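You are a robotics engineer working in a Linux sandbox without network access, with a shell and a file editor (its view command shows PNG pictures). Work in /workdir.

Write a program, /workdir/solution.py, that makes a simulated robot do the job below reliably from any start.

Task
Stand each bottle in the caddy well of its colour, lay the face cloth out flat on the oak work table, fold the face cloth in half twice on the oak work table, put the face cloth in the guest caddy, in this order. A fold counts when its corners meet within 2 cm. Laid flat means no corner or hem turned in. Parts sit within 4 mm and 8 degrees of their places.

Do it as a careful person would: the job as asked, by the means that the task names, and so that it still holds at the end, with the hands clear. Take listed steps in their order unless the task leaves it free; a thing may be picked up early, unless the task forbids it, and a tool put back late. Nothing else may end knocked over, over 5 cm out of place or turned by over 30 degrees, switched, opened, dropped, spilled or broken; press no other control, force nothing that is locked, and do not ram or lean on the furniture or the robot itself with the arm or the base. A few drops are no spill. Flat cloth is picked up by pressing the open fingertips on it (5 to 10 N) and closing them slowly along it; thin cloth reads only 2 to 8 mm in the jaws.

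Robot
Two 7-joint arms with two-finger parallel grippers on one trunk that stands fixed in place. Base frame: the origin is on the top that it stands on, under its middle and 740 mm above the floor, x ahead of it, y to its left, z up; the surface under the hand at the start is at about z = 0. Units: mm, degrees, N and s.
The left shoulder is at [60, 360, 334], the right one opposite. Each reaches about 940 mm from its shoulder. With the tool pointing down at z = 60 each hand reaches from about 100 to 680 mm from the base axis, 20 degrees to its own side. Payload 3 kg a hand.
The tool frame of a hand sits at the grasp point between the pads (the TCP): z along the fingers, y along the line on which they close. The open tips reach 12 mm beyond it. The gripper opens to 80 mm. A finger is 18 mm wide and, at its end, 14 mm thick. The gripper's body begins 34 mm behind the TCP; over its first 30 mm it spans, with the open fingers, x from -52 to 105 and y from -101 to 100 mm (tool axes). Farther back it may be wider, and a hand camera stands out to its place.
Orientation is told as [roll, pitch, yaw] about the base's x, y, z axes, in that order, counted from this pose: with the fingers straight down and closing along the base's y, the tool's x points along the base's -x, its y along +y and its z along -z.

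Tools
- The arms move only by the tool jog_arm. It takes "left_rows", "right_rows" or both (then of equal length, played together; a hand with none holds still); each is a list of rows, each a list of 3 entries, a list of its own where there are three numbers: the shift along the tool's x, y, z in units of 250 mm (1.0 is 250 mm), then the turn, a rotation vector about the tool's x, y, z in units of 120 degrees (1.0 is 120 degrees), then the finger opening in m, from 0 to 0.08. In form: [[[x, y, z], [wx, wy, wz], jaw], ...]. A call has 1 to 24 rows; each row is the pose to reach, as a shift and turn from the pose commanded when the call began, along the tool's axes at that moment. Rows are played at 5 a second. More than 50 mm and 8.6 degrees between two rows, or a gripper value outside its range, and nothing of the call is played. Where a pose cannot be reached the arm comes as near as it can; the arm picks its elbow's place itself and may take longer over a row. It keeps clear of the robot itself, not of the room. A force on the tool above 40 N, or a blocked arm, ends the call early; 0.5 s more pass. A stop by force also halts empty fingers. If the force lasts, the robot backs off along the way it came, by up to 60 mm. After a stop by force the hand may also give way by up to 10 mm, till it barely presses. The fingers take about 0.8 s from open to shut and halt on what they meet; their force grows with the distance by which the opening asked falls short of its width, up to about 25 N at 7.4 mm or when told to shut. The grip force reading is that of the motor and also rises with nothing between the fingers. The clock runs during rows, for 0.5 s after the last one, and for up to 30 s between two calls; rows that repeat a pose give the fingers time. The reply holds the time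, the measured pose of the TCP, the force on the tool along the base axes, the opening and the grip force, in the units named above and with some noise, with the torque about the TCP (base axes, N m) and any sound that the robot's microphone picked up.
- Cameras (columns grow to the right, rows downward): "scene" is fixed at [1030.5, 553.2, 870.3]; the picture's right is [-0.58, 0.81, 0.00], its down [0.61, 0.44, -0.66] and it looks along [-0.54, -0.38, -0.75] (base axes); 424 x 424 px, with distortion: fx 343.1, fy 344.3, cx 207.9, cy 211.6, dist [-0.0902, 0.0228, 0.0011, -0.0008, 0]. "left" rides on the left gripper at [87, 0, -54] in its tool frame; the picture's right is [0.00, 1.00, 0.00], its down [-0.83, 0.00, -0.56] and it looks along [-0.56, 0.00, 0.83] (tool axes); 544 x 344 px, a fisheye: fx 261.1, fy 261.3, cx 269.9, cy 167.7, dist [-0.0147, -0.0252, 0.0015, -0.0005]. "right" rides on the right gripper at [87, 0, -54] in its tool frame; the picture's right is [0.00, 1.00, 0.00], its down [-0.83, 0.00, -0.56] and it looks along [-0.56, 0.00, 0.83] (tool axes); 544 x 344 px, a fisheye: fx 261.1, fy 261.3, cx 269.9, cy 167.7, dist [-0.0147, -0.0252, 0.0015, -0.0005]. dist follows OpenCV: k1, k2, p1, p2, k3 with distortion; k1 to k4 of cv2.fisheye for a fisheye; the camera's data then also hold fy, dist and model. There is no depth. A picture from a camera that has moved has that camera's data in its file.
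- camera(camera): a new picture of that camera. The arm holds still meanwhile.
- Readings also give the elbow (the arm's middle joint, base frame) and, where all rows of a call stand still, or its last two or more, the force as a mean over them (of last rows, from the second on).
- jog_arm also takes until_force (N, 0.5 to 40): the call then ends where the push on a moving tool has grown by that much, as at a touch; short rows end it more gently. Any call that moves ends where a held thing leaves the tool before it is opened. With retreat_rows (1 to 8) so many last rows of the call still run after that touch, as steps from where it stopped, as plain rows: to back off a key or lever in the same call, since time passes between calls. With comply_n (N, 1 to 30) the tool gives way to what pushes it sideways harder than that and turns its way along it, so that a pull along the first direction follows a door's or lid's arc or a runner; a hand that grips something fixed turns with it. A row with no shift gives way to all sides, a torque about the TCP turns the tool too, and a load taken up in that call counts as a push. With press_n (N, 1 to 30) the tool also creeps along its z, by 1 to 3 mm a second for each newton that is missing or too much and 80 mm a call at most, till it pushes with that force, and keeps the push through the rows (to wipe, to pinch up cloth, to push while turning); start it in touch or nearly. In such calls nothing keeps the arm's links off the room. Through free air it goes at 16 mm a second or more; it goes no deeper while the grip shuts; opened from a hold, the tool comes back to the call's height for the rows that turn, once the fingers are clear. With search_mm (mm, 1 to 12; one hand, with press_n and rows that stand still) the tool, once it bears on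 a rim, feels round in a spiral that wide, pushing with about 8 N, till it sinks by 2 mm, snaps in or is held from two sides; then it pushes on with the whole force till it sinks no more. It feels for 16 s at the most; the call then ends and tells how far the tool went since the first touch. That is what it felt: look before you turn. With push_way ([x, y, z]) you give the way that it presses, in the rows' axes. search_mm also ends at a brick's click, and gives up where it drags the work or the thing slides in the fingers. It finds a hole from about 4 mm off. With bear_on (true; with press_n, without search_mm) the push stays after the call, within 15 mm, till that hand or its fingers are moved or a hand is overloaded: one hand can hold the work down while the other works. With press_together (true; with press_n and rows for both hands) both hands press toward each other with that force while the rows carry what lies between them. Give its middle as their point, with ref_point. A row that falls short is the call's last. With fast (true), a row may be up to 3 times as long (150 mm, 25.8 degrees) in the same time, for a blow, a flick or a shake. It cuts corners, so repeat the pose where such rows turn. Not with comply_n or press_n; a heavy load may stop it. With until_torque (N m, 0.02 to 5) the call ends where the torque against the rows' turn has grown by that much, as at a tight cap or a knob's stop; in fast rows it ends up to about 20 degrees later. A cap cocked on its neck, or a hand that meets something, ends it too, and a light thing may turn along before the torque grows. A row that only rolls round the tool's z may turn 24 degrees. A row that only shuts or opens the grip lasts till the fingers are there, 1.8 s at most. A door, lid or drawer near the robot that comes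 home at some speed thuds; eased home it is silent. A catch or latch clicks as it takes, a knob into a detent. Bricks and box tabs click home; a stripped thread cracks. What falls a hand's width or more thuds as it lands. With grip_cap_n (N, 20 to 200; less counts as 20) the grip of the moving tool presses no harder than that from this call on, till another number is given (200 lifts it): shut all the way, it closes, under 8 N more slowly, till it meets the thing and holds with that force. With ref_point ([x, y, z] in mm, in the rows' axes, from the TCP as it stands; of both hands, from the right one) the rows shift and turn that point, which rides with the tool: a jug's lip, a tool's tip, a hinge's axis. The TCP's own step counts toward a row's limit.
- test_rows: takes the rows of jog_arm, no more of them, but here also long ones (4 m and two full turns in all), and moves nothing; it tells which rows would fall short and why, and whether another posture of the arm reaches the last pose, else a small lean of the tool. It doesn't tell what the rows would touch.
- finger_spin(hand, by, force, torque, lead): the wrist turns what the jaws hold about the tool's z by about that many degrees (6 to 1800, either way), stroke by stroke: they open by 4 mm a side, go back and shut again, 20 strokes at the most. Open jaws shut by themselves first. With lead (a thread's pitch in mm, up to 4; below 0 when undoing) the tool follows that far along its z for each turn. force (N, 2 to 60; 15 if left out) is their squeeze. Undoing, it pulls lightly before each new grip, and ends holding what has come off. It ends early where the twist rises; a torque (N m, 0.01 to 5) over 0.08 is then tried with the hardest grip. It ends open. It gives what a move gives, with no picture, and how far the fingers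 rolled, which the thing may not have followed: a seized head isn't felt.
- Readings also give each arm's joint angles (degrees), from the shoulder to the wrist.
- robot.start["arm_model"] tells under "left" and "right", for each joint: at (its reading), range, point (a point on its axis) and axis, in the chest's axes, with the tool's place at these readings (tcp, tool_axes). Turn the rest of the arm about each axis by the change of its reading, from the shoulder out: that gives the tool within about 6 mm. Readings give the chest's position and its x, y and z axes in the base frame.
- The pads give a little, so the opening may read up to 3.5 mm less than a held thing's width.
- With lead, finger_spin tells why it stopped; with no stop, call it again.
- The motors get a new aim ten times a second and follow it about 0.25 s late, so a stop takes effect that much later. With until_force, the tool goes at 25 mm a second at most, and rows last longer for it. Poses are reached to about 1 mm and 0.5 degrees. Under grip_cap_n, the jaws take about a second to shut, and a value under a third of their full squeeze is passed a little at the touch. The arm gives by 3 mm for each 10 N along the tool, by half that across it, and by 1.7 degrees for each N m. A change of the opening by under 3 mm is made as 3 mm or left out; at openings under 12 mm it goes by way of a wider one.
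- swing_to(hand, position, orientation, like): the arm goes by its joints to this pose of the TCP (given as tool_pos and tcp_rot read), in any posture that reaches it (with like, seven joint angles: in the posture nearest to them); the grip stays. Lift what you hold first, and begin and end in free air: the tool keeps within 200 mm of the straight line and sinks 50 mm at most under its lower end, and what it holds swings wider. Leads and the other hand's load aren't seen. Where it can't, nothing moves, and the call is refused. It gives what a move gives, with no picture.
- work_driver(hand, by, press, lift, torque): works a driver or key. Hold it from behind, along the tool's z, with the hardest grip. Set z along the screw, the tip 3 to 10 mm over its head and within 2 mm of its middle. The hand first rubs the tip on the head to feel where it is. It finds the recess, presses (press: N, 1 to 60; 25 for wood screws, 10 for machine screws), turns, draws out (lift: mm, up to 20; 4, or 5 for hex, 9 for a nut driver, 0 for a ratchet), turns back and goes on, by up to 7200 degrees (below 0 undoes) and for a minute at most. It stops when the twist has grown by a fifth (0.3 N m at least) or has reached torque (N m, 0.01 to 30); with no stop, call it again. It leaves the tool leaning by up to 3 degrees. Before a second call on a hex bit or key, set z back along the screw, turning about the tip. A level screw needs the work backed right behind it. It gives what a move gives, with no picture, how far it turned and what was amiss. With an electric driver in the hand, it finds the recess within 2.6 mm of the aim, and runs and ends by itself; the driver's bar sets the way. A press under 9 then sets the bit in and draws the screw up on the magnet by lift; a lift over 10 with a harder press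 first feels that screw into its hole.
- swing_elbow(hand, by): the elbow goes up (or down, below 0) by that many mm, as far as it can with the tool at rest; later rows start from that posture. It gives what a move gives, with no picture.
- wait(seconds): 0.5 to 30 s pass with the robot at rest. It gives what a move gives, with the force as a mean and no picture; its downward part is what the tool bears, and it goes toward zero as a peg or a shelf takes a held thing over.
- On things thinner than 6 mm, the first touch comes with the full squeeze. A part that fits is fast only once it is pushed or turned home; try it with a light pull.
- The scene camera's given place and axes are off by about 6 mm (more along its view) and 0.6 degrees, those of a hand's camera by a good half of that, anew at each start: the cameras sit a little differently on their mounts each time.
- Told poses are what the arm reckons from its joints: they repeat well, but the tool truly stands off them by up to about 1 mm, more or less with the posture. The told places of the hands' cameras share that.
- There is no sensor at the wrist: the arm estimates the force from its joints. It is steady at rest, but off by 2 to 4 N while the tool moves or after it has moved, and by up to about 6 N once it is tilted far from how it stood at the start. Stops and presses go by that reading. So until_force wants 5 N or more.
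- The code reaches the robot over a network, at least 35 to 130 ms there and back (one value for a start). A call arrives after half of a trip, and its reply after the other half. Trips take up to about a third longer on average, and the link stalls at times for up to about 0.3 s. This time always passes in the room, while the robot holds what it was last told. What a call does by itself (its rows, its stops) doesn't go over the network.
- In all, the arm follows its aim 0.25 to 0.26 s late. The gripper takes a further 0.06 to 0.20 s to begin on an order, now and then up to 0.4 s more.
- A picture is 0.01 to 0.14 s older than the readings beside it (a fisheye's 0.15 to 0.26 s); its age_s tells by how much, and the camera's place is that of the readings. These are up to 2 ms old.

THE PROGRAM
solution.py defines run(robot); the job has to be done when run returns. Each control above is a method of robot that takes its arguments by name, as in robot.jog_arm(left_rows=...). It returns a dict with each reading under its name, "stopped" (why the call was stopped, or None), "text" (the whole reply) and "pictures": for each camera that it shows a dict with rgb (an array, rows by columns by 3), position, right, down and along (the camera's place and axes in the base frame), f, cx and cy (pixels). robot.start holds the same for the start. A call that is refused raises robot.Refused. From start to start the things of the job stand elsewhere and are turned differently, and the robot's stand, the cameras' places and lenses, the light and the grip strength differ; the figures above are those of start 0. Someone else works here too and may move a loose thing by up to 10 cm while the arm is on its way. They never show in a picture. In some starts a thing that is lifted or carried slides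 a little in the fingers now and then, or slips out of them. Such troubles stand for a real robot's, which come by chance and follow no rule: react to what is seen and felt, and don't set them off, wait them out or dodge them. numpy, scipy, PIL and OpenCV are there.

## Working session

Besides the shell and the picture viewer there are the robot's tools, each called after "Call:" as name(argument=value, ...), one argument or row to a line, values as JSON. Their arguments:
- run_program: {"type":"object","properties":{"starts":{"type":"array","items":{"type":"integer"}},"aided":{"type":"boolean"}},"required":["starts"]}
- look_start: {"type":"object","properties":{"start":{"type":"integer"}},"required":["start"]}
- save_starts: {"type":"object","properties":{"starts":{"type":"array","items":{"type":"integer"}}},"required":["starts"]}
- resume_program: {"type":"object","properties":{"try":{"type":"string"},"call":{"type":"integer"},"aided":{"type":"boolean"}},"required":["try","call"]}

Start 0 reads:
t: 0.0
left_tool_pos: [486.8, 462.4, 284.6]
left_tcp_rot: [0.0, -0.1, 0.0]
left_force: [0.0, 0.0, 0.0]
left_ft_torque: [0.0, 0.0, 0.0]
left_width: 80.0
left_finger_force: 0.0
left_joint angles: [-13.1, -15.3, -0.4, 142.9, -0.1, 52.3, -13.5]
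left_elbow: [56.0, 360.1, 661.0]
right_tool_pos: [663.3, -27.6, 250.8]
right_tcp_rot: [0.0, 0.0, 0.0]
right_force: [0.0, 0.0, 0.0]
right_ft_torque: [0.0, 0.0, 0.0]
right_width: 80.0
right_finger_force: 0.2
right_joint angles: [27.7, 28.9, 1.5, 90.0, -0.8, 61.1, 29.4]
right_elbow: [258.0, -253.8, 571.0]
chest position: [0.2, 0.0, 334.1]
chest axes: [[1.0, -0.0004, 0.0], [0.0004, 1.0, 0.0], [0.0, 0.0, 1.0]]
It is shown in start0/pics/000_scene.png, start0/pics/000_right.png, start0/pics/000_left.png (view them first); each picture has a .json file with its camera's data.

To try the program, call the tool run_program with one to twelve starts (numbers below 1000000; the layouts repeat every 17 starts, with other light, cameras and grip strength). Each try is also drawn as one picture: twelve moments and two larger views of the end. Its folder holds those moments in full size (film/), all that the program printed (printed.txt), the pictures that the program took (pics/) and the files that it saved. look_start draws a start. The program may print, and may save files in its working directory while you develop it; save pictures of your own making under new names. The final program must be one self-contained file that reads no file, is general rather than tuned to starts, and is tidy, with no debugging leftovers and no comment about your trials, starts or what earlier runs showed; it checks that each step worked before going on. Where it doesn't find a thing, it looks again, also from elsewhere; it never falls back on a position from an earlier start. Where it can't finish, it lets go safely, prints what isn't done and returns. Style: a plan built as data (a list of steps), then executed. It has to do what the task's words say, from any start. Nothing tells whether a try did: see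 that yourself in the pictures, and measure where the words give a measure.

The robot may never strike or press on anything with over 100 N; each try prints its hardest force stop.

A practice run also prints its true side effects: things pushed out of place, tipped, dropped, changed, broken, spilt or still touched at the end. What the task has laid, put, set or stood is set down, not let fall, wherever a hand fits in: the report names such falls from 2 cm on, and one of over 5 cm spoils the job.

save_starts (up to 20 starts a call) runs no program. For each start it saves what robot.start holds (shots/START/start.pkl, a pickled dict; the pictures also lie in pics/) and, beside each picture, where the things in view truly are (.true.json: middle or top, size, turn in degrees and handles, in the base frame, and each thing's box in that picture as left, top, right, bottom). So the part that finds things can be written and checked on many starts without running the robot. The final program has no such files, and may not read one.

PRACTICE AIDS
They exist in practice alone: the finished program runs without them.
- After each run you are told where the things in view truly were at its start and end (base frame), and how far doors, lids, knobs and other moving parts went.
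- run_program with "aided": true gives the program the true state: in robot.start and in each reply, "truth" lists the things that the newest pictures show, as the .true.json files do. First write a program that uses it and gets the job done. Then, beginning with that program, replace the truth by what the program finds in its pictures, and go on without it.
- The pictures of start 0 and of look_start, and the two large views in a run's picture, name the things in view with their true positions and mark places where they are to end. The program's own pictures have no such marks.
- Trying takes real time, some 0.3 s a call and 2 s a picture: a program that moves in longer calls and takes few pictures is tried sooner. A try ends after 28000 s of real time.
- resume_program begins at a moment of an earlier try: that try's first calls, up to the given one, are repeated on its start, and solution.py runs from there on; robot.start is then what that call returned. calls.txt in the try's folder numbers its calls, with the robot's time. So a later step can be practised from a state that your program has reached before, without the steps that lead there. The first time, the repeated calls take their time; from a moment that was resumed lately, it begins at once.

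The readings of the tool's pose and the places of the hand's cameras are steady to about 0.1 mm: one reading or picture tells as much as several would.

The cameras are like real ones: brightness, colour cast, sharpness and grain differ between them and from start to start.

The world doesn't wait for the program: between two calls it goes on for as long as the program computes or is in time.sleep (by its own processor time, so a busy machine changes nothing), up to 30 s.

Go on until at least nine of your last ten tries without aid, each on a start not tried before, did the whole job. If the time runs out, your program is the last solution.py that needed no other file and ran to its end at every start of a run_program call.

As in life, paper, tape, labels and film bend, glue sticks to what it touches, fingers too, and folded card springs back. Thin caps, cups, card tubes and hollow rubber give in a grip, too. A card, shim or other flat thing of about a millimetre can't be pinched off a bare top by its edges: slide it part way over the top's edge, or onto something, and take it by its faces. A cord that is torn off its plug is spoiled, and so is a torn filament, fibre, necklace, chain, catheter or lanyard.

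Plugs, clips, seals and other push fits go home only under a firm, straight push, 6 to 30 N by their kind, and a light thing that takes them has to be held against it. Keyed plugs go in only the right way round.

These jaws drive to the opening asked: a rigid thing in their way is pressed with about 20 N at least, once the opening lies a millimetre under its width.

```bash
cd /workdir; ls -laR . | head -50; cat start0/pics/*.json; nproc; free -g; python3 -c "import cv2, numpy, scipy; print(cv2.__version__, numpy.__version__, scipy.__version__)"; python3 --version; pip list 2>/dev/null
```

```text
.:
total 16
drwxr-xr-x  4 agent agent 4096 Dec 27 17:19 .
drwxr-xr-x 22 root  root  4096 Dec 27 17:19 ..
drwxr-xr-x  2 agent agent 4096 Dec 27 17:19 pics
drwxr-xr-x  3 agent agent 4096 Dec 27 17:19 start0

./pics:
total 8
drwxr-xr-x 2 agent agent 4096 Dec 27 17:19 .
drwxr-xr-x 4 agent agent 4096 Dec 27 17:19 ..

./start0:
total 12
drwxr-xr-x 3 agent agent 4096 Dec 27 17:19 .
drwxr-xr-x 4 agent agent 4096 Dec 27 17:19 ..
drwxr-xr-x 2 agent agent 4096 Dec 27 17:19 pics

./start0/pics:
total 872
drwxr-xr-x 2 agent agent   4096 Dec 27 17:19 .
drwxr-xr-x 3 agent agent   4096 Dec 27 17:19 ..
-rw-r--r-- 1 agent agent    272 Jan  1  1970 000_left.json
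-rw-r--r-- 1 agent agent 278490 Jan  1  1970 000_left.png
-rw-r--r-- 1 agent agent    271 Jan  1  1970 000_right.json
-rw-r--r-- 1 agent agent 272131 Jan  1  1970 000_right.png
-rw-r--r-- 1 agent agent    273 Jan  1  1970 000_scene.json
-rw-r--r-- 1 agent agent 317460 Jan  1  1970 000_scene.png
{"position": [400.1, 462.1, 338.0], "right": [0.0007, 1.0, -0.0004], "down": [0.8262, -0.0004, 0.5633], "along": [0.5633, -0.0007, -0.8263], "f": 261.1, "cx": 269.9, "cy": 167.7, "fy": 261.3, "dist": [-0.0147, -0.0252, 0.0015, -0.0005], "model": "fisheye", "age_s": 0.209}{"position": [576.4, -27.0, 304.8], "right": [0.0018, 1.0, 0.0004], "down": [0.8268, -0.0017, 0.5624], "along": [0.5624, -0.0008, -0.8268], "f": 261.1, "cx": 269.9, "cy": 167.7, "fy": 261.3, "dist": [-0.0147, -0.0252, 0.0015, -0.0005], "model": "fisheye", "age_s": 0.199}{"position": [1030.5, 553.2, 870.3], "right": [-0.5832, 0.8124, 0.0], "down": [0.611, 0.4386, -0.659], "along": [-0.5353, -0.3843, -0.7522], "f": 343.1, "cx": 207.9, "cy": 211.6, "fy": 344.3, "dist": [-0.0902, 0.0228, 0.0011, -0.0008, 0], "model": "radial", "age_s": 0.101}2
               total        used        free      shared  buff/cache   available
Mem:               3           0           3           0           0           3
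Swap:              0           0           0
4.12.0 2.3.5 1.16.1
Python 3.13.15
```

View /workdir/start0/pics/000_scene.png

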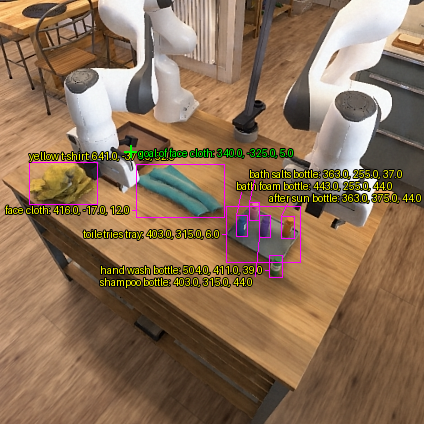

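View /workdir/start0/pics/000_right.png

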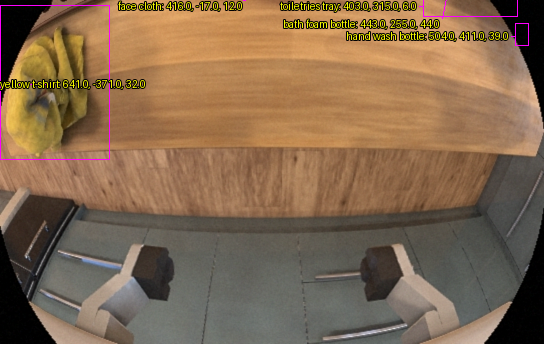

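View /workdir/start0/pics/000_left.png

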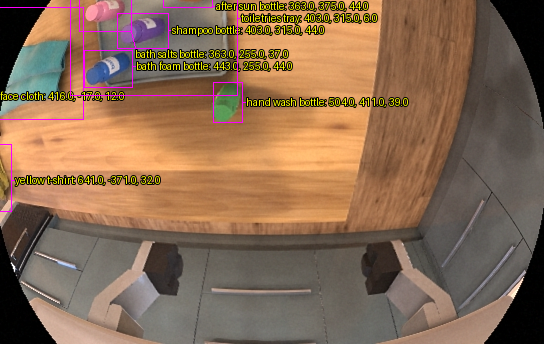

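Call:
save_starts(
  starts=[0,1,2,3,4,5,6,7,8,9,10,11,12,13,14,15,16],
)

```text
shots/0: start.pkl, pics/000_scene.true.json, pics/000_right.true.json, pics/000_left.true.json
shots/1: start.pkl, pics/000_scene.true.json, pics/000_right.true.json, pics/000_left.true.json
shots/2: start.pkl, pics/000_scene.true.json, pics/000_right.true.json, pics/000_left.true.json
shots/3: start.pkl, pics/000_scene.true.json, pics/000_right.true.json, pics/000_left.true.json
shots/4: start.pkl, pics/000_scene.true.json, pics/000_right.true.json, pics/000_left.true.json
shots/5: start.pkl, pics/000_scene.true.json, pics/000_right.true.json, pics/000_left.true.json
shots/6: start.pkl, pics/000_scene.true.json, pics/000_right.true.json, pics/000_left.true.json
shots/7: start.pkl, pics/000_scene.true.json, pics/000_right.true.json, pics/000_left.true.json
shots/8: start.pkl, pics/000_scene.true.json, pics/000_right.true.json, pics/000_left.true.json
shots/9: start.pkl, pics/000_scene.true.json, pics/000_right.true.json, pics/000_left.true.json
shots/10: start.pkl, pics/000_scene.true.json, pics/000_right.true.json, pics/000_left.true.json
shots/11: start.pkl, pics/000_scene.true.json, pics/000_right.true.json, pics/000_left.true.json
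shots/12: start.pkl, pics/000_scene.true.json, pics/000_right.true.json, pics/000_left.true.json
shots/13: start.pkl, pics/000_scene.true.json, pics/000_right.true.json, pics/000_left.true.json
shots/14: start.pkl, pics/000_scene.true.json, pics/000_right.true.json, pics/000_left.true.json
shots/15: start.pkl, pics/000_scene.true.json, pics/000_right.true.json, pics/000_left.true.json
shots/16: start.pkl, pics/000_scene.true.json, pics/000_right.true.json, pics/000_left.true.json
```

Call:
look_start(
  start=1,
)

```text
t: 0.0
left_tool_pos: [592.6, 341.3, 327.6]
left_tcp_rot: [0.0, 0.0, 0.0]
left_force: [0.0, 0.0, 0.0]
left_ft_torque: [0.0, 0.0, 0.0]
left_width: 80.0
left_finger_force: 0.1
left_joint angles: [1.5, -2.2, 0.5, 121.9, 0.0, 60.3, 2.0]
left_elbow: [130.0, 357.1, 652.9]
right_tool_pos: [509.0, -117.4, 253.5]
right_tcp_rot: [0.0, 0.0, 0.0]
right_force: [0.0, 0.0, 0.0]
right_ft_torque: [0.0, 0.0, 0.0]
right_width: 80.0
right_finger_force: 0.0
right_joint angles: [23.8, -0.7, 4.5, 131.8, 0.1, 48.8, 28.3]
right_elbow: [129.0, -321.9, 651.0]
chest position: [-0.1, 0.1, 334.0]
chest axes: [[1.0, 0.0, 0.0], [0.0, 1.0, 0.0], [0.0, 0.0, 1.0]]
pictures: runs/002_start1/pics/000_scene.png, runs/002_start1/pics/000_right.png, runs/002_start1/pics/000_left.png
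```

```bash
cd /workdir; ls shots/0 shots/0/pics; cat shots/0/pics/000_scene.true.json; echo; python3 -c "
import pickle
d=pickle.load(open('shots/0/start.pkl','rb'))
for k,v in d.items():
    if k=='pictures':
        for c,p in v.items(): print(c,{a:(b if a!='rgb' else b.shape) for a,b in p.items()})
    else: print(k,repr(v))
"
```

```text
shots/0:
pics
start.pkl

shots/0/pics:
000_left.json
000_left.png
000_left.true.json
000_right.json
000_right.png
000_right.true.json
000_scene.json
000_scene.png
000_scene.true.json
{"time_s": 0.0, "things": [{"name": "after sun bottle", "centre": [363.0, 375.0, 44.0], "size": [28.0, 28.0, 78.0], "yaw": -102.0, "tilt": 0, "foot_top_z": [5.0, 83.0], "box": [281, 216, 294, 238]}, {"name": "bath foam bottle", "centre": [443.0, 255.0, 44.0], "size": [28.0, 28.0, 78.0], "yaw": -93.0, "tilt": 0, "foot_top_z": [5.0, 83.0], "box": [236, 215, 247, 236]}, {"name": "hand wash bottle", "centre": [504.0, 411.0, 39.0], "size": [28.0, 28.0, 78.0], "yaw": 60.0, "tilt": 0, "foot_top_z": [0.0, 78.0], "box": [269, 255, 282, 277]}, {"name": "bath salts bottle", "centre": [363.0, 255.0, 37.0], "size": [28.0, 28.0, 64.0], "yaw": -75.0, "tilt": 0, "foot_top_z": [5.0, 69.0], "box": [249, 202, 259, 220]}, {"name": "shampoo bottle", "centre": [403.0, 315.0, 44.0], "size": [28.0, 28.0, 78.0], "yaw": -66.0, "tilt": 0, "foot_top_z": [5.0, 83.0], "box": [259, 215, 270, 237]}, {"name": "face cloth", "centre": [416.0, -17.0, 12.0], "corners": [[473.0, -179.0, 4.0], [472.0, 111.0, 19.0], [387.0, 151.0, 3.0], [327.0, -131.0, 10.0]], "top_z": 32.0, "own_corners": [[471.0, 97.0, 3.0], [387.0, 151.0, 3.0], [327.0, -131.0, 10.0], [445.0, -185.0, 3.0]], "lies_open": 0.43, "box": [136, 164, 224, 217]}, {"name": "oak work table", "top": [353.0, 0.0, 0.0], "size": [1210.0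, 790.0], "yaw": -90.0}, {"name": "guest caddy", "top": [340.0, -325.0, 5.0], "size": [220.0, 212.0], "yaw": -90.0}, {"name": "toiletries tray", "centre": [403.0, 315.0, 6.0], "size": [190.0, 150.0, 12.0], "yaw": -90.0, "tilt": 0, "foot_top_z": [0.0, 12.0], "box": [226, 206, 300, 262]}, {"name": "yellow t-shirt", "centre": [641.0, -371.0, 32.0], "corners": [[688.0, -489.0, 8.0], [740.0, -415.0, 2.0], [570.0, -272.0, 4.0], [540.0, -320.0, 4.0]], "top_z": 111.0, "own_corners": [[562.0, -376.0, 1.0], [634.0, -367.0, 1.0], [690.0, -469.0, 1.0], [586.0, -294.0, 1.0]], "lies_open": 0.2, "neck": [725.0, -393.0, 5.0], "box": [29, 162, 97, 204]}]}
stopped None
text 't: 0.0\nleft_tool_pos: [486.8, 462.4, 284.6]\nleft_tcp_rot: [0.0, -0.1, 0.0]\nleft_force: [0.0, 0.0, 0.0]\nleft_ft_torque: [0.0, 0.0, 0.0]\nleft_width: 80.0\nleft_finger_force: 0.0\nleft_joint angles: [-13.1, -15.3, -0.4, 142.9, -0.1, 52.3, -13.5]\nleft_elbow: [56.0, 360.1, 661.0]\nright_tool_pos: [663.3, -27.6, 250.8]\nright_tcp_rot: [0.0, 0.0, 0.0]\nright_force: [0.0, 0.0, 0.0]\nright_ft_torque: [0.0, 0.0, 0.0]\nright_width: 80.0\nright_finger_force: 0.2\nright_joint angles: [27.7, 28.9, 1.5, 90.0, -0.8, 61.1, 29.4]\nright_elbow: [258.0, -253.8, 571.0]\nchest position: [0.2, 0.0, 334.1]\nchest axes: [[1.0, -0.0004, 0.0], [0.0004, 1.0, 0.0], [0.0, 0.0, 1.0]]'
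t 0.0
left_tool_pos [486.8, 462.4, 284.6]
left_tcp_rot [0.0, -0.1, 0.0]
left_force [0.0, 0.0, 0.0]
left_ft_torque [0.0, 0.0, 0.0]
left_width 80.0
left_finger_force 0.0
left_joint angles [-13.1, -15.3, -0.4, 142.9, -0.1, 52.3, -13.5]
left_elbow [56.0, 360.1, 661.0]
right_tool_pos [663.3, -27.6, 250.8]
right_tcp_rot [0.0, 0.0, 0.0]
right_force [0.0, 0.0, 0.0]
right_ft_torque [0.0, 0.0, 0.0]
right_width 80.0
right_finger_force 0.2
right_joint angles [27.7, 28.9, 1.5, 90.0, -0.8, 61.1, 29.4]
right_elbow [258.0, -253.8, 571.0]
chest position [0.2, 0.0, 334.1]
chest axes [[1.0, -0.0004, 0.0], [0.0004, 1.0, 0.0], [0.0, 0.0, 1.0]]
scene {'position': array([1030.5,  553.2,  870.3]), 'right': array([-0.5832,  0.8124,  0.    ]), 'down': array([ 0.611 ,  0.4386, -0.659 ]), 'along': array([-0.5353, -0.3843, -0.7522]), 'f': 343.1, 'cx': 207.9, 'cy': 211.6, 'fy': 344.3, 'dist': array([-0.0902,  0.0228,  0.0011, -0.0008,  0.    ]), 'model': 'radial', 'age_s': 0.101, 'rgb': (424, 424, 3)}
right {'position': array([576.4, -27. , 304.8]), 'right': array([1.8e-03, 1.0e+00, 4.0e-04]), 'down': array([ 0.8268, -0.0017,  0.5624]), 'along': array([ 5.624e-01, -8.000e-04, -8.268e-01]), 'f': 261.1, 'cx': 269.9, 'cy': 167.7, 'fy': 261.3, 'dist': array([-0.0147, -0.0252,  0.0015, -0.0005]), 'model': 'fisheye', 'age_s': 0.199, 'rgb': (344, 544, 3)}
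left {'position': array([400.1, 462.1, 338. ]), 'right': array([ 7.e-04,  1.e+00, -4.e-04]), 'down': array([ 8.262e-01, -4.000e-04,  5.633e-01]), 'along': array([ 5.633e-01, -7.000e-04, -8.263e-01]), 'f': 261.1, 'cx': 269.9, 'cy': 167.7, 'fy': 261.3, 'dist': array([-0.0147, -0.0252,  0.0015, -0.0005]), 'model': 'fisheye', 'age_s': 0.209, 'rgb': (344, 544, 3)}
arm_model {'left': {'at': [-13.14, -15.32, -0.4, 142.94, -0.06, 52.33, -13.46], 'range': [[-164.0, 164.0], [-99.0, 99.0], [-164.0, 164.0], [6.0, 174.0], [-164.0, 164.0], [-33.0, 179.0], [-209.0, 119.0]], 'point': [[60.0, 360.0, 0.0], [60.0, 360.0, 0.0], [-21.3, 341.0, 304.8], [56.0, 359.7, 326.6], [400.8, 442.3, 157.6], [400.8, 442.3, 157.6], [486.5, 462.7, 50.6]], 'axis': [[0.0, 0.0, -1.0], [-0.2274, 0.9738, 0.0], [0.2573, 0.0601, -0.9645], [-0.2339, 0.9723, -0.0018], [-0.7704, -0.1842, 0.6104], [-0.2333, 0.9724, -0.001], [-0.001, 0.0008, 1.0]], 'slides': [False, False, False, False, False, False, False], 'tcp': [486.6, 462.7, -49.4], 'tool_axes': [[-1.0, -0.0006, -0.001], [-0.0006, 1.0, -0.0008], [0.001, -0.0008, -1.0]]}, 'right': {'at': [27.65, 28.87, 1.49, 89.98, -0.81, 61.15, 29.36], 'range': [[-164.0, 164.0], [-99.0, 99.0], [-164.0, 164.0], [6.0, 174.0], [-164.0, 164.0], [-33.0, 179.0], [-209.0, 119.0]], 'point': [[60.0, -360.0, 0.0], [60.0, -360.0, 0.0], [195.2, -289.2, 276.7], [258.1, -253.8, 236.9], [586.6, -70.4, 123.9], [586.6, -70.4, 123.9], [663.3, -27.3, 16.9]], 'axis': [[0.0, 0.0, 1.0], [-0.4641, 0.8858, 0.0], [0.4277, 0.2241, 0.8757], [-0.484, 0.875, 0.0125], [0.7635, 0.4293, -0.4825], [-0.49, 0.8717, 0.0001], [0.0, 0.0002, -1.0]], 'slides': [False, False, False, False, False, False, False], 'tcp': [663.3, -27.3, -83.1], 'tool_axes': [[-1.0, 0.0003, 0.0], [0.0003, 1.0, 0.0002], [0.0, 0.0002, -1.0]]}}
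```

```bash
cd /workdir; python3 -c "
from PIL import Image
import pickle
for part in range(2):
    W=Image.new('RGB',(424*3,424*3))
    for i in range(9):
        s=part*9+i
        if s>16: break
        d=pickle.load(open(f'shots/{s}/start.pkl','rb'))
        W.paste(Image.fromarray(d['pictures']['scene']['rgb']),((i%3)*424,(i//3)*424))
    W.save(f'/tmp/scenes{part}.png')
"
```

```text
(no output)
```

View /tmp/scenes0.png

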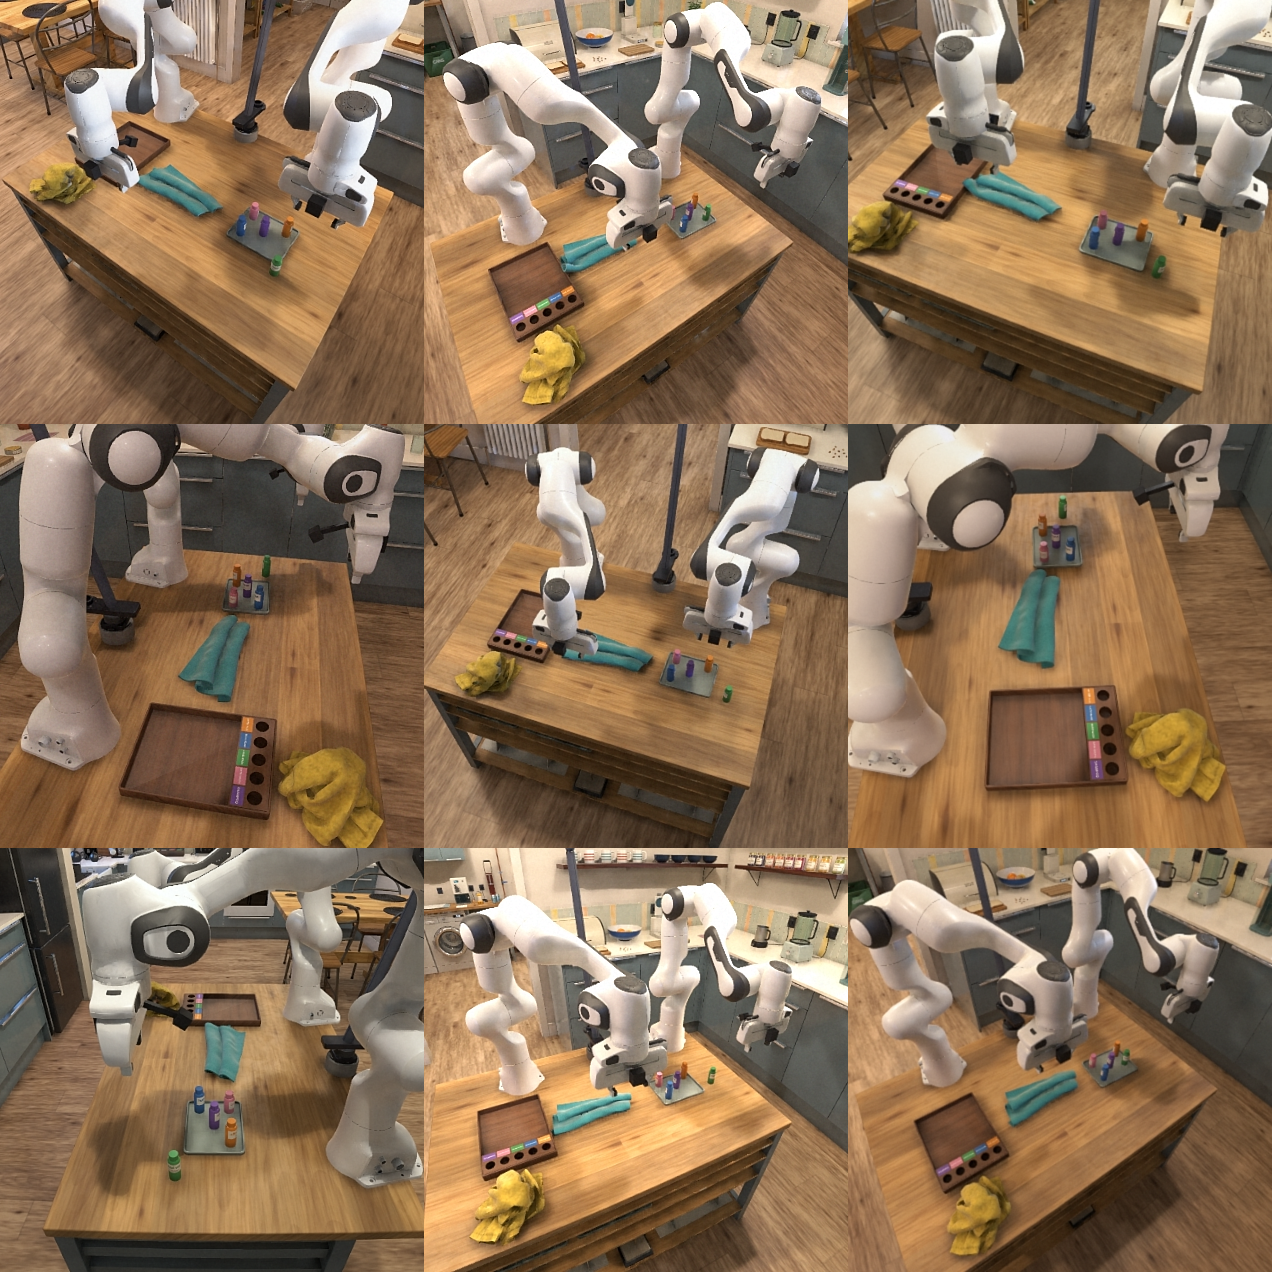

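View /tmp/scenes1.png

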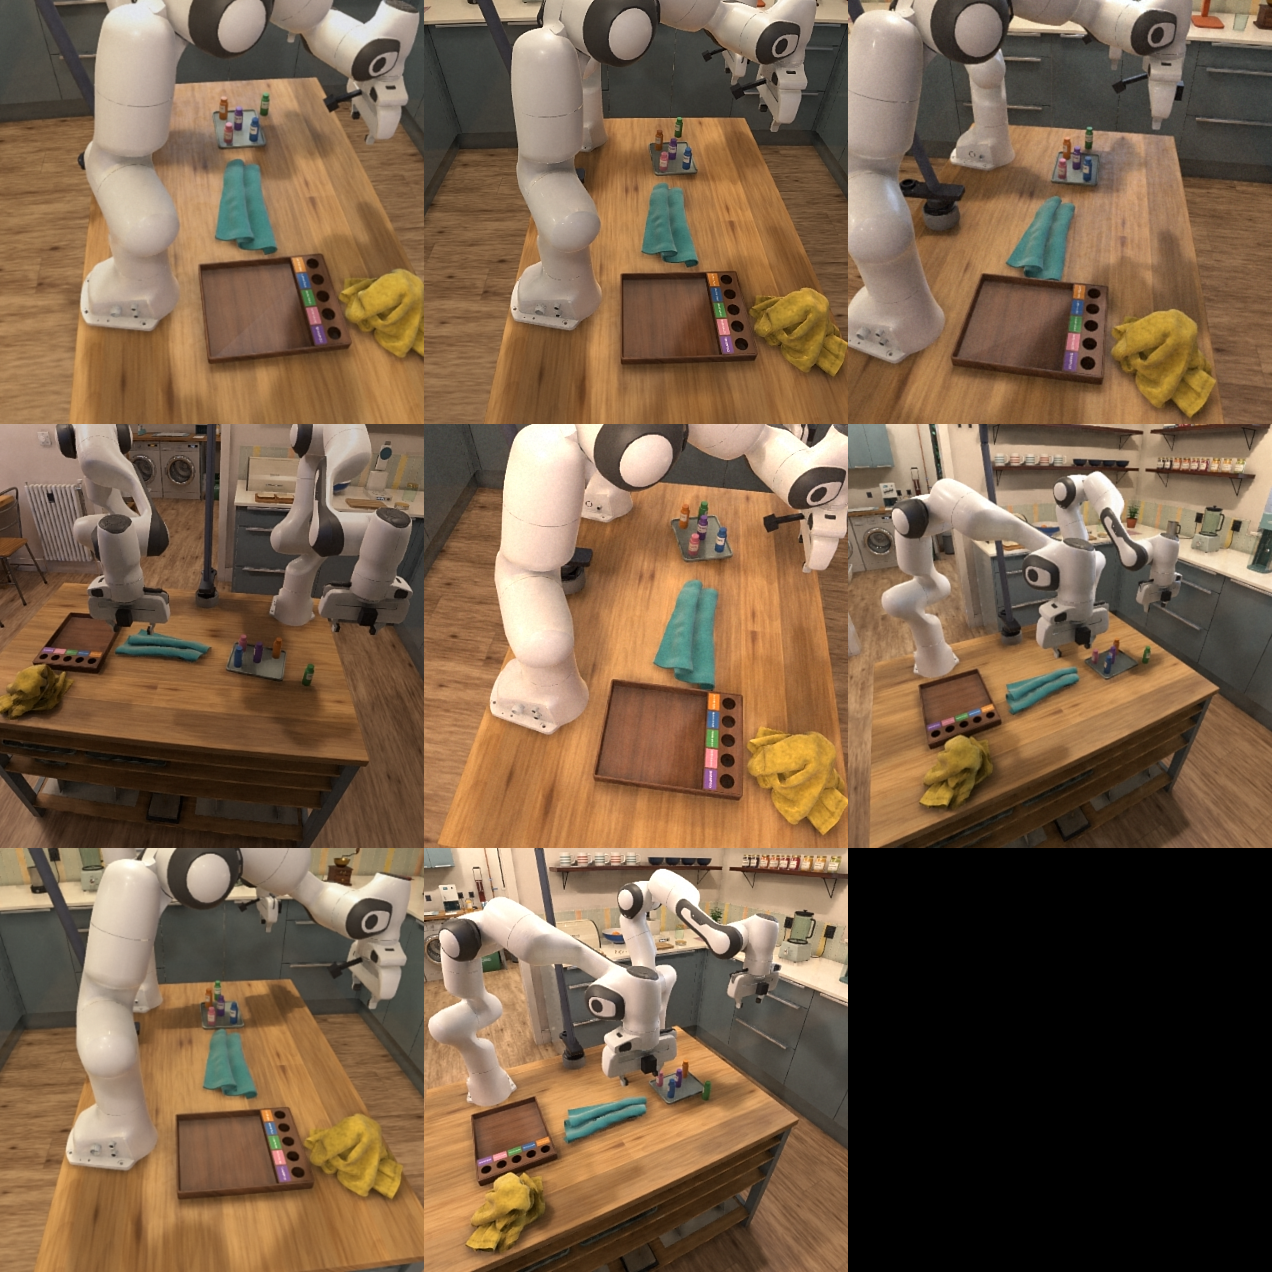

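```bash
cd /workdir; python3 -c "
import json,pickle
for s in range(17):
    T={}
    for c in ['scene','left','right']:
        for t in json.load(open(f'shots/{s}/pics/000_{c}.true.json'))['things']: T[t['name']]=t
    d=pickle.load(open(f'shots/{s}/start.pkl','rb'))
    print('---',s, d['left_tool_pos'], d['right_tool_pos'], d['pictures']['scene']['position'], d['pictures']['left']['rgb'].shape,d['pictures']['left']['model'],d['pictures']['left']['f'])
    print('  ',' '.join(n.split()[0]+n.split()[1][0]+str([int(v) for v in t['centre'][:2]]) for n,t in sorted(T.items()) if 'bottle' in n))
    for n in ['guest caddy','oak work table']:
        t=T.get(n); 
        if t: print('  ',n,t['top'],t['size'],t['yaw'],end=';')
    t=T['toiletries tray']; print(' tray',t['centre'],t['yaw'])
    t=T['face cloth']; print('   cloth',t['centre'],[[int(v) for v in c] for c in t['own_corners']],t['lies_open'],t['top_z'], 'shirt',T.get('yellow t-shirt',{}).get('centre'), set(T)-{'after sun bottle','bath foam bottle','hand wash bottle','bath salts bottle','shampoo bottle','face cloth','oak work table','guest caddy','toiletries tray','yellow t-shirt'})
"
```

```text
--- 0 [486.8, 462.4, 284.6] [663.3, -27.6, 250.8] [1030.5  553.2  870.3] (344, 544, 3) fisheye 261.1
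   afters[363, 375] bathf[443, 255] baths[363, 255] handw[504, 411] shampoob[403, 315]
   guest caddy [340.0, -325.0, 5.0] [220.0, 212.0] -90.0;   oak work table [353.0, 0.0, 0.0] [1210.0, 790.0] -90.0; tray [403.0, 315.0, 6.0] -90.0
   cloth [416.0, -17.0, 12.0] [[471, 97, 3], [387, 151, 3], [327, -131, 10], [445, -185, 3]] 0.43 32.0 shirt [641.0, -371.0, 32.0] set()
--- 1 [592.6, 341.3, 327.6] [509.0, -117.4, 253.5] [ 950.9 -449.6  935.4] (344, 544, 3) fisheye 261.1
   afters[333, 292] bathf[408, 169] baths[328, 172] handw[413, 289] shampoob[371, 231]Traceback (most recent call last):
  File "<string>", line 12, in <module>
    if t: print('  ',n,t['top'],t['size'],t['yaw'],end=';')
                       ~^^^^^^^
KeyError: 'top'
```

View /workdir/runs/002_start1/pics/000_scene.png

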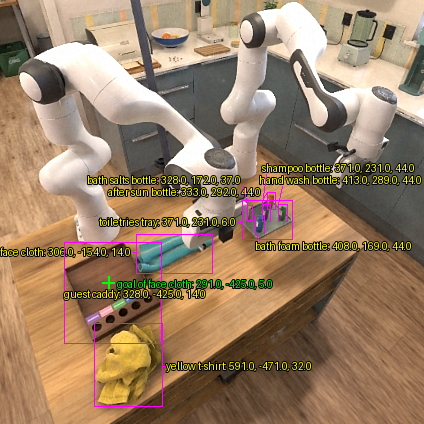

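```bash
cd /workdir; cat shots/1/pics/000_scene.true.json; echo; python3 -c "
import json,pickle
for s in range(17):
    T={}
    for c in ['scene','left','right']:
        for t in json.load(open(f'shots/{s}/pics/000_{c}.true.json'))['things']: T.setdefault(t['name'],{}).update(t)
    d=pickle.load(open(f'shots/{s}/start.pkl','rb'))
    print('---',s, d['left_tool_pos'], d['right_tool_pos'], d['pictures']['scene']['position'], d['pictures']['left']['rgb'].shape,d['pictures']['left']['model'],d['pictures']['left']['f'])
    print('  ',' '.join(n.split()[0]+n.split()[1][0]+str([int(v) for v in t['centre'][:2]]) for n,t in sorted(T.items()) if 'bottle' in n))
    for n in ['guest caddy','oak work table']:
        t=T.get(n); 
        if t: print('  ',n,t.get('top'),t.get('centre'),t['size'],t['yaw'],end=';')
    t=T['toiletries tray']; print(' tray',t['centre'],t['yaw'])
    t=T['face cloth']; print('   cloth',t['centre'],[[int(v) for v in c] for c in t['own_corners']],t['lies_open'],t['top_z'], 'shirt',T.get('yellow t-shirt',{}).get('centre'), set(T)-{'after sun bottle','bath foam bottle','hand wash bottle','bath salts bottle','shampoo bottle','face cloth','oak work table','guest caddy','toiletries tray','yellow t-shirt'})
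"
```

```text
{"time_s": 0.0, "things": [{"name": "after sun bottle", "centre": [333.0, 292.0, 44.0], "size": [28.0, 28.0, 78.0], "yaw": -104.0, "tilt": 0, "foot_top_z": [5.0, 83.0], "box": [267, 192, 275, 209]}, {"name": "bath foam bottle", "centre": [408.0, 169.0, 44.0], "size": [28.0, 28.0, 78.0], "yaw": -95.0, "tilt": 0, "foot_top_z": [5.0, 83.0], "box": [255, 215, 264, 233]}, {"name": "hand wash bottle", "centre": [413.0, 289.0, 44.0], "size": [28.0, 28.0, 78.0], "yaw": -86.0, "tilt": 0, "foot_top_z": [5.0, 83.0], "box": [278, 204, 287, 221]}, {"name": "bath salts bottle", "centre": [328.0, 172.0, 37.0], "size": [28.0, 28.0, 64.0], "yaw": -77.0, "tilt": 0, "foot_top_z": [5.0, 69.0], "box": [247, 205, 252, 220]}, {"name": "shampoo bottle", "centre": [371.0, 231.0, 44.0], "size": [28.0, 28.0, 78.0], "yaw": -68.0, "tilt": 0, "foot_top_z": [5.0, 83.0], "box": [262, 204, 270, 221]}, {"name": "face cloth", "centre": [306.0, -154.0, 14.0], "corners": [[343.0, -315.0, 36.0], [367.0, -28.0, 19.0], [281.0, 13.0, 3.0], [215.0, -264.0, 11.0]], "top_z": 47.0, "own_corners": [[365.0, -41.0, 3.0], [281.0, 13.0, 3.0], [215.0, -264.0, 11.0], [313.0, -313.0, 35.0]], "lies_open": 0.41, "box": [136, 234, 212, 273]}, {"name": "oak work table", "top": [303.0, -100.0, 0.0], "size": [1210.0, 790.0], "yaw": -90.0}, {"name": "guest caddy", "top": [291.0, -425.0, 5.0], "size": [220.0, 212.0], "yaw": -90.0}, {"name": "toiletries tray", "centre": [371.0, 231.0, 6.0], "size": [190.0, 150.0, 12.0], "yaw": -92.0, "tilt": 0, "foot_top_z": [0.0, 12.0], "box": [242, 200, 292, 239]}, {"name": "guest caddy", "centre": [328.0, -425.0, 14.0], "size": [232.0, 300.0, 28.0], "yaw": -90.0, "tilt": 0, "foot_top_z": [0.0, 28.0], "box": [64, 242, 161, 343]}, {"name": "yellow t-shirt", "centre": [591.0, -471.0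, 32.0], "corners": [[638.0, -588.0, 8.0], [690.0, -515.0, 2.0], [520.0, -371.0, 4.0], [490.0, -420.0, 4.0]], "top_z": 111.0, "own_corners": [[512.0, -475.0, 1.0], [584.0, -467.0, 1.0], [640.0, -569.0, 1.0], [536.0, -394.0, 1.0]], "lies_open": 0.2, "neck": [675.0, -493.0, 5.0], "box": [94, 323, 162, 406]}]}
--- 0 [486.8, 462.4, 284.6] [663.3, -27.6, 250.8] [1030.5  553.2  870.3] (344, 544, 3) fisheye 261.1
   afters[363, 375] bathf[443, 255] baths[363, 255] handw[504, 411] shampoob[403, 315]
   guest caddy [340.0, -325.0, 5.0] None [220.0, 212.0] -90.0;   oak work table [353.0, 0.0, 0.0] None [1210.0, 790.0] -90.0; tray [403.0, 315.0, 6.0] -90.0
   cloth [416.0, -17.0, 12.0] [[471, 97, 3], [387, 151, 3], [327, -131, 10], [445, -185, 3]] 0.43 32.0 shirt [641.0, -371.0, 32.0] set()
--- 1 [592.6, 341.3, 327.6] [509.0, -117.4, 253.5] [ 950.9 -449.6  935.4] (344, 544, 3) fisheye 261.1
   afters[333, 292] bathf[408, 169] baths[328, 172] handw[413, 289] shampoob[371, 231]
   guest caddy [291.0, -425.0, 5.0] [328.0, -425.0, 14.0] [232.0, 300.0, 28.0] -90.0;   oak work table [303.0, -100.0, 0.0] None [1210.0, 790.0] -90.0; tray [371.0, 231.0, 6.0] -92.0
   cloth [306.0, -154.0, 14.0] [[365, -41, 3], [281, 13, 3], [215, -264, 11], [313, -313, 35]] 0.41 47.0 shirt [591.0, -471.0, 32.0] set()
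--- 2 [497.5, 451.3, 255.5] [554.3, -78.0, 306.8] [1113.1  327.5  881.8] (344, 544, 3) fisheye 261.1
   afters[377, 324] bathf[455, 202] baths[375, 204] handw[481, 394] shampoob[416, 263]
   guest caddy [340.0, -375.0, 5.0] [378.0, -375.0, 14.0] [232.0, 300.0, 28.0] -90.0;   oak work table [353.0, -50.0, 0.0] None [1210.0, 790.0] -90.0; tray [416.0, 263.0, 6.0] -91.0
   cloth [364.0, -104.0, 14.0] [[428, 6, 3], [347, 65, 3], [267, -209, 11], [363, -264, 36]] 0.42 48.0 shirt [641.0, -421.0, 32.0] set()
--- 3 [494.6, 463.3, 280.2] [606.0, -54.4, 321.4] [ 428.9 -886.   766.9] (344, 544, 3) fisheye 261.1
   afters[311, 320] bathf[396, 203] baths[316, 200] handw[405, 411] shampoob[354, 262]
   guest caddy [290.0, -375.0, 5.0] None [220.0, 212.0] -90.0;   oak work table [303.0, -50.0, 0.0] None [1210.0, 790.0] -90.0; tray [354.0, 262.0, 6.0] -88.0
   cloth [315.0, -39.0, 12.0] [[377, 72, 3], [297, 131, 3], [218, -146, 10], [332, -209, 3]] 0.42 32.0 shirt None set()
--- 4 [492.0, 287.4, 350.3] [625.2, -141.9, 282.5] [1463.4  348.  1586.3] (344, 544, 3) fisheye 261.1
   afters[363, 275] bathf[443, 155] baths[363, 155] handw[462, 367] shampoob[403, 215]
   guest caddy [341.0, -425.0, 5.0] [378.0, -425.0, 14.0] [232.0, 300.0, 28.0] -90.0;   oak work table [353.0, -100.0, 0.0] None [1210.0, 790.0] -90.0; tray [403.0, 215.0, 6.0] -90.0
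   cloth [411.0, -97.0, 12.0] [[455, 22, 3], [367, 68, 3], [332, -218, 10], [455, -262, 3]] 0.43 32.0 shirt [641.0, -471.0, 32.0] set()
--- 5 [488.2, 408.4, 274.4] [662.1, -42.7, 333.5] [ 361.9 -784.3  915.5] (344, 544, 3) fisheye 261.1
   afters[370, 324] bathf[451, 205] baths[371, 204] handw[440, 419] shampoob[411, 265]
   guest caddy [341.0, -375.0, 5.0] None [220.0, 212.0] -90.0;   oak work table [353.0, -50.0, 0.0] None [1210.0, 790.0] -90.0; tray [411.0, 265.0, 6.0] -90.0
   cloth [344.0, -18.0, 12.0] [[411, 89, 3], [333, 152, 3], [242, -121, 10], [354, -189, 3]] 0.43 32.0 shirt None set()
--- 6 [550.3, 421.9, 339.7] [593.1, -116.5, 320.4] [408.6 974.7 706.7] (344, 544, 3) fisheye 261.1
   afters[363, 325] bathf[443, 205] baths[363, 205] handw[492, 422] shampoob[403, 265]
   guest caddy [340.0, -375.0, 5.0] [378.0, -375.0, 14.0] [232.0, 300.0, 28.0] -90.0;   oak work table [353.0, -50.0, 0.0] None [1210.0, 790.0] -90.0; tray [403.0, 265.0, 6.0] -90.0
   cloth [376.0, -90.0, 12.0] [[428, 26, 3], [343, 78, 3], [289, -205, 10], [402, -256, 6]] 0.42 32.0 shirt [641.0, -421.0, 32.0] set()
--- 7 [522.2, 422.6, 257.4] [576.4, -99.2, 302.8] [1110.2 -350.   816.8] (344, 544, 3) fisheye 261.1
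   afters[313, 275] bathf[393, 155] baths[313, 155] handw[385, 368] shampoob[353, 215]
   guest caddy [290.0, -425.0, 5.0] None [220.0, 212.0] -90.0;   oak work table [303.0, -100.0, 0.0] None [1210.0, 790.0] -90.0; tray [353.0, 215.0, 6.0] -90.0
   cloth [338.0, -141.0, 12.0] [[389, -24, 3], [303, 26, 3], [252, -257, 10], [365, -306, 6]] 0.42 32.0 shirt None set()
--- 8 [536.0, 405.0, 281.0] [514.2, -118.6, 346.6] [ 970.1 -424.   975.1] (344, 544, 3) fisheye 261.1
   afters[381, 283] bathf[452, 158] baths[373, 164] handw[438, 283] shampoob[417, 221]
   guest caddy [340.0, -425.0, 5.0] None [220.0, 212.0] -90.0;   oak work table [353.0, -100.0, 0.0] None [1210.0, 790.0] -90.0; tray [417.0, 221.0, 6.0] -94.0
   cloth [378.0, -87.0, 12.0] [[429, 29, 3], [344, 80, 4], [292, -203, 10], [412, -254, 3]] 0.43 32.0 shirt None set()
--- 9 [488.2, 273.8, 304.3] [586.4, -114.3, 249.9] [ 140.6 -880.6  850.1] (344, 544, 3) fisheye 261.1
   afters[313, 275] bathf[393, 155] baths[313, 155] handw[454, 292] shampoob[353, 215]
   guest caddy [291.0, -425.0, 5.0] [328.0, -425.0, 14.0] [232.0, 300.0, 28.0] -90.0;   oak work table [303.0, -100.0, 0.0] None [1210.0, 790.0] -90.0; tray [353.0, 215.0, 6.0] -90.0
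   cloth [322.0, -113.0, 12.0] [[381, -1, 3], [299, 56, 4], [228, -224, 10], [345, -283, 3]] 0.43 32.0 shirt [591.0, -471.0, 32.0] set()
--- 10 [564.9, 351.4, 258.8] [554.8, -70.1, 337.8] [ 194.8 -912.8  816. ] (344, 544, 3) fisheye 261.1
   afters[320, 273] bathf[408, 158] baths[328, 153] handw[403, 367] shampoob[364, 215]
   guest caddy [290.0, -425.0, 5.0] None [220.0, 212.0] -90.0;   oak work table [303.0, -100.0, 0.0] None [1210.0, 790.0] -90.0; tray [364.0, 215.0, 6.0] -86.0
   cloth [323.0, -108.0, 12.0] [[375, 8, 3], [290, 60, 3], [236, -223, 10], [356, -275, 3]] 0.43 32.0 shirt None set()
--- 11 [451.1, 498.2, 311.3] [554.4, 74.3, 323.5] [ 445.  -849.1  738.8] (344, 544, 3) fisheye 261.1
   afters[313, 375] bathf[393, 255] baths[313, 255] handw[382, 469] shampoob[353, 315]
   guest caddy [290.0, -325.0, 5.0] None [220.0, 212.0] -90.0;   oak work table [303.0, 0.0, 0.0] None [1210.0, 790.0] -90.0; tray [353.0, 315.0, 6.0] -90.0
   cloth [311.0, -40.0, 12.0] [[367, 74, 3], [284, 128, 3], [222, -153, 10], [330, -206, 8]] 0.42 32.0 shirt None set()
--- 12 [515.4, 428.8, 287.2] [537.1, -136.1, 250.0] [1189.9  134.8  766.6] (344, 544, 3) fisheye 261.1
   afters[325, 279] bathf[385, 148] baths[306, 161] handw[438, 372] shampoob[355, 213]
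   guest caddy [291.0, -425.0, 5.0] [328.0, -425.0, 14.0] [232.0, 300.0, 28.0] -90.0;   oak work table [303.0, -100.0, 0.0] None [1210.0, 790.0] -90.0; tray [355.0, 213.0, 6.0] -99.0
   cloth [327.0, -117.0, 12.0] [[385, -5, 3], [303, 51, 3], [234, -228, 10], [350, -286, 3]] 0.43 32.0 shirt [591.0, -471.0, 32.0] {'clock case tray'}
--- 13 [569.6, 356.6, 241.8] [575.0, -55.2, 240.8] [ 306.  -843.5  908.1] (344, 544, 3) fisheye 261.1
   afters[302, 277] bathf[415, 187] baths[339, 162] handw[357, 299] shampoob[359, 232]
   guest caddy [291.0, -425.0, 5.0] None [220.0, 212.0] -90.0;   oak work table [303.0, -100.0, 0.0] None [1210.0, 790.0] -90.0; tray [359.0, 232.0, 6.0] -72.0
   cloth [356.0, -128.0, 12.0] [[411, -14, 3], [327, 40, 3], [266, -241, 10], [385, -296, 3]] 0.43 32.0 shirt None set()
--- 14 [396.4, 490.0, 246.2] [582.5, -12.9, 308.8] [1123.1 -350.7  738.8] (344, 544, 3) fisheye 261.1
   afters[325, 373] bathf[416, 261] baths[337, 253] handw[432, 456] shampoob[371, 317]
   guest caddy [290.0, -325.0, 5.0] None [220.0, 212.0] -90.0;   oak work table [303.0, 0.0, 0.0] None [1210.0, 790.0] -90.0; tray [371.0, 317.0, 6.0] -84.0
   cloth [378.0, -9.0, 12.0] [[415, 112, 3], [324, 153, 3], [307, -135, 10], [432, -171, 3]] 0.43 32.0 shirt None set()
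--- 15 [541.1, 398.1, 283.8] [675.2, -183.9, 284.4] [ 210.5 -975.2  713.4] (344, 544, 3) fisheye 261.1
   afters[313, 275] bathf[393, 155] baths[313, 155] handw[354, 347] shampoob[353, 215]
   guest caddy [291.0, -425.0, 5.0] None [220.0, 212.0] -90.0;   oak work table [303.0, -100.0, 0.0] None [1210.0, 790.0] -90.0; tray [353.0, 215.0, 6.0] -90.0
   cloth [345.0, -77.0, 12.0] [[398, 38, 3], [313, 91, 3], [257, -191, 10], [376, -245, 3]] 0.42 32.0 shirt [591.0, -471.0, 32.0] set()
--- 16 [419.1, 539.3, 351.2] [548.8, 34.8, 284.3] [1126.3 -282.8  779.8] (344, 544, 3) fisheye 261.1
   afters[306, 375] bathf[388, 257] baths[308, 255] handw[454, 372] shampoob[347, 316]
   guest caddy [290.0, -325.0, 5.0] None [220.0, 212.0] -90.0;   oak work table [303.0, 0.0, 0.0] None [1210.0, 790.0] -90.0; tray [347.0, 316.0, 6.0] -89.0
   cloth [375.0, -4.0, 12.0] [[428, 111, 3], [343, 164, 3], [288, -119, 10], [407, -172, 3]] 0.42 32.0 shirt None set()
```

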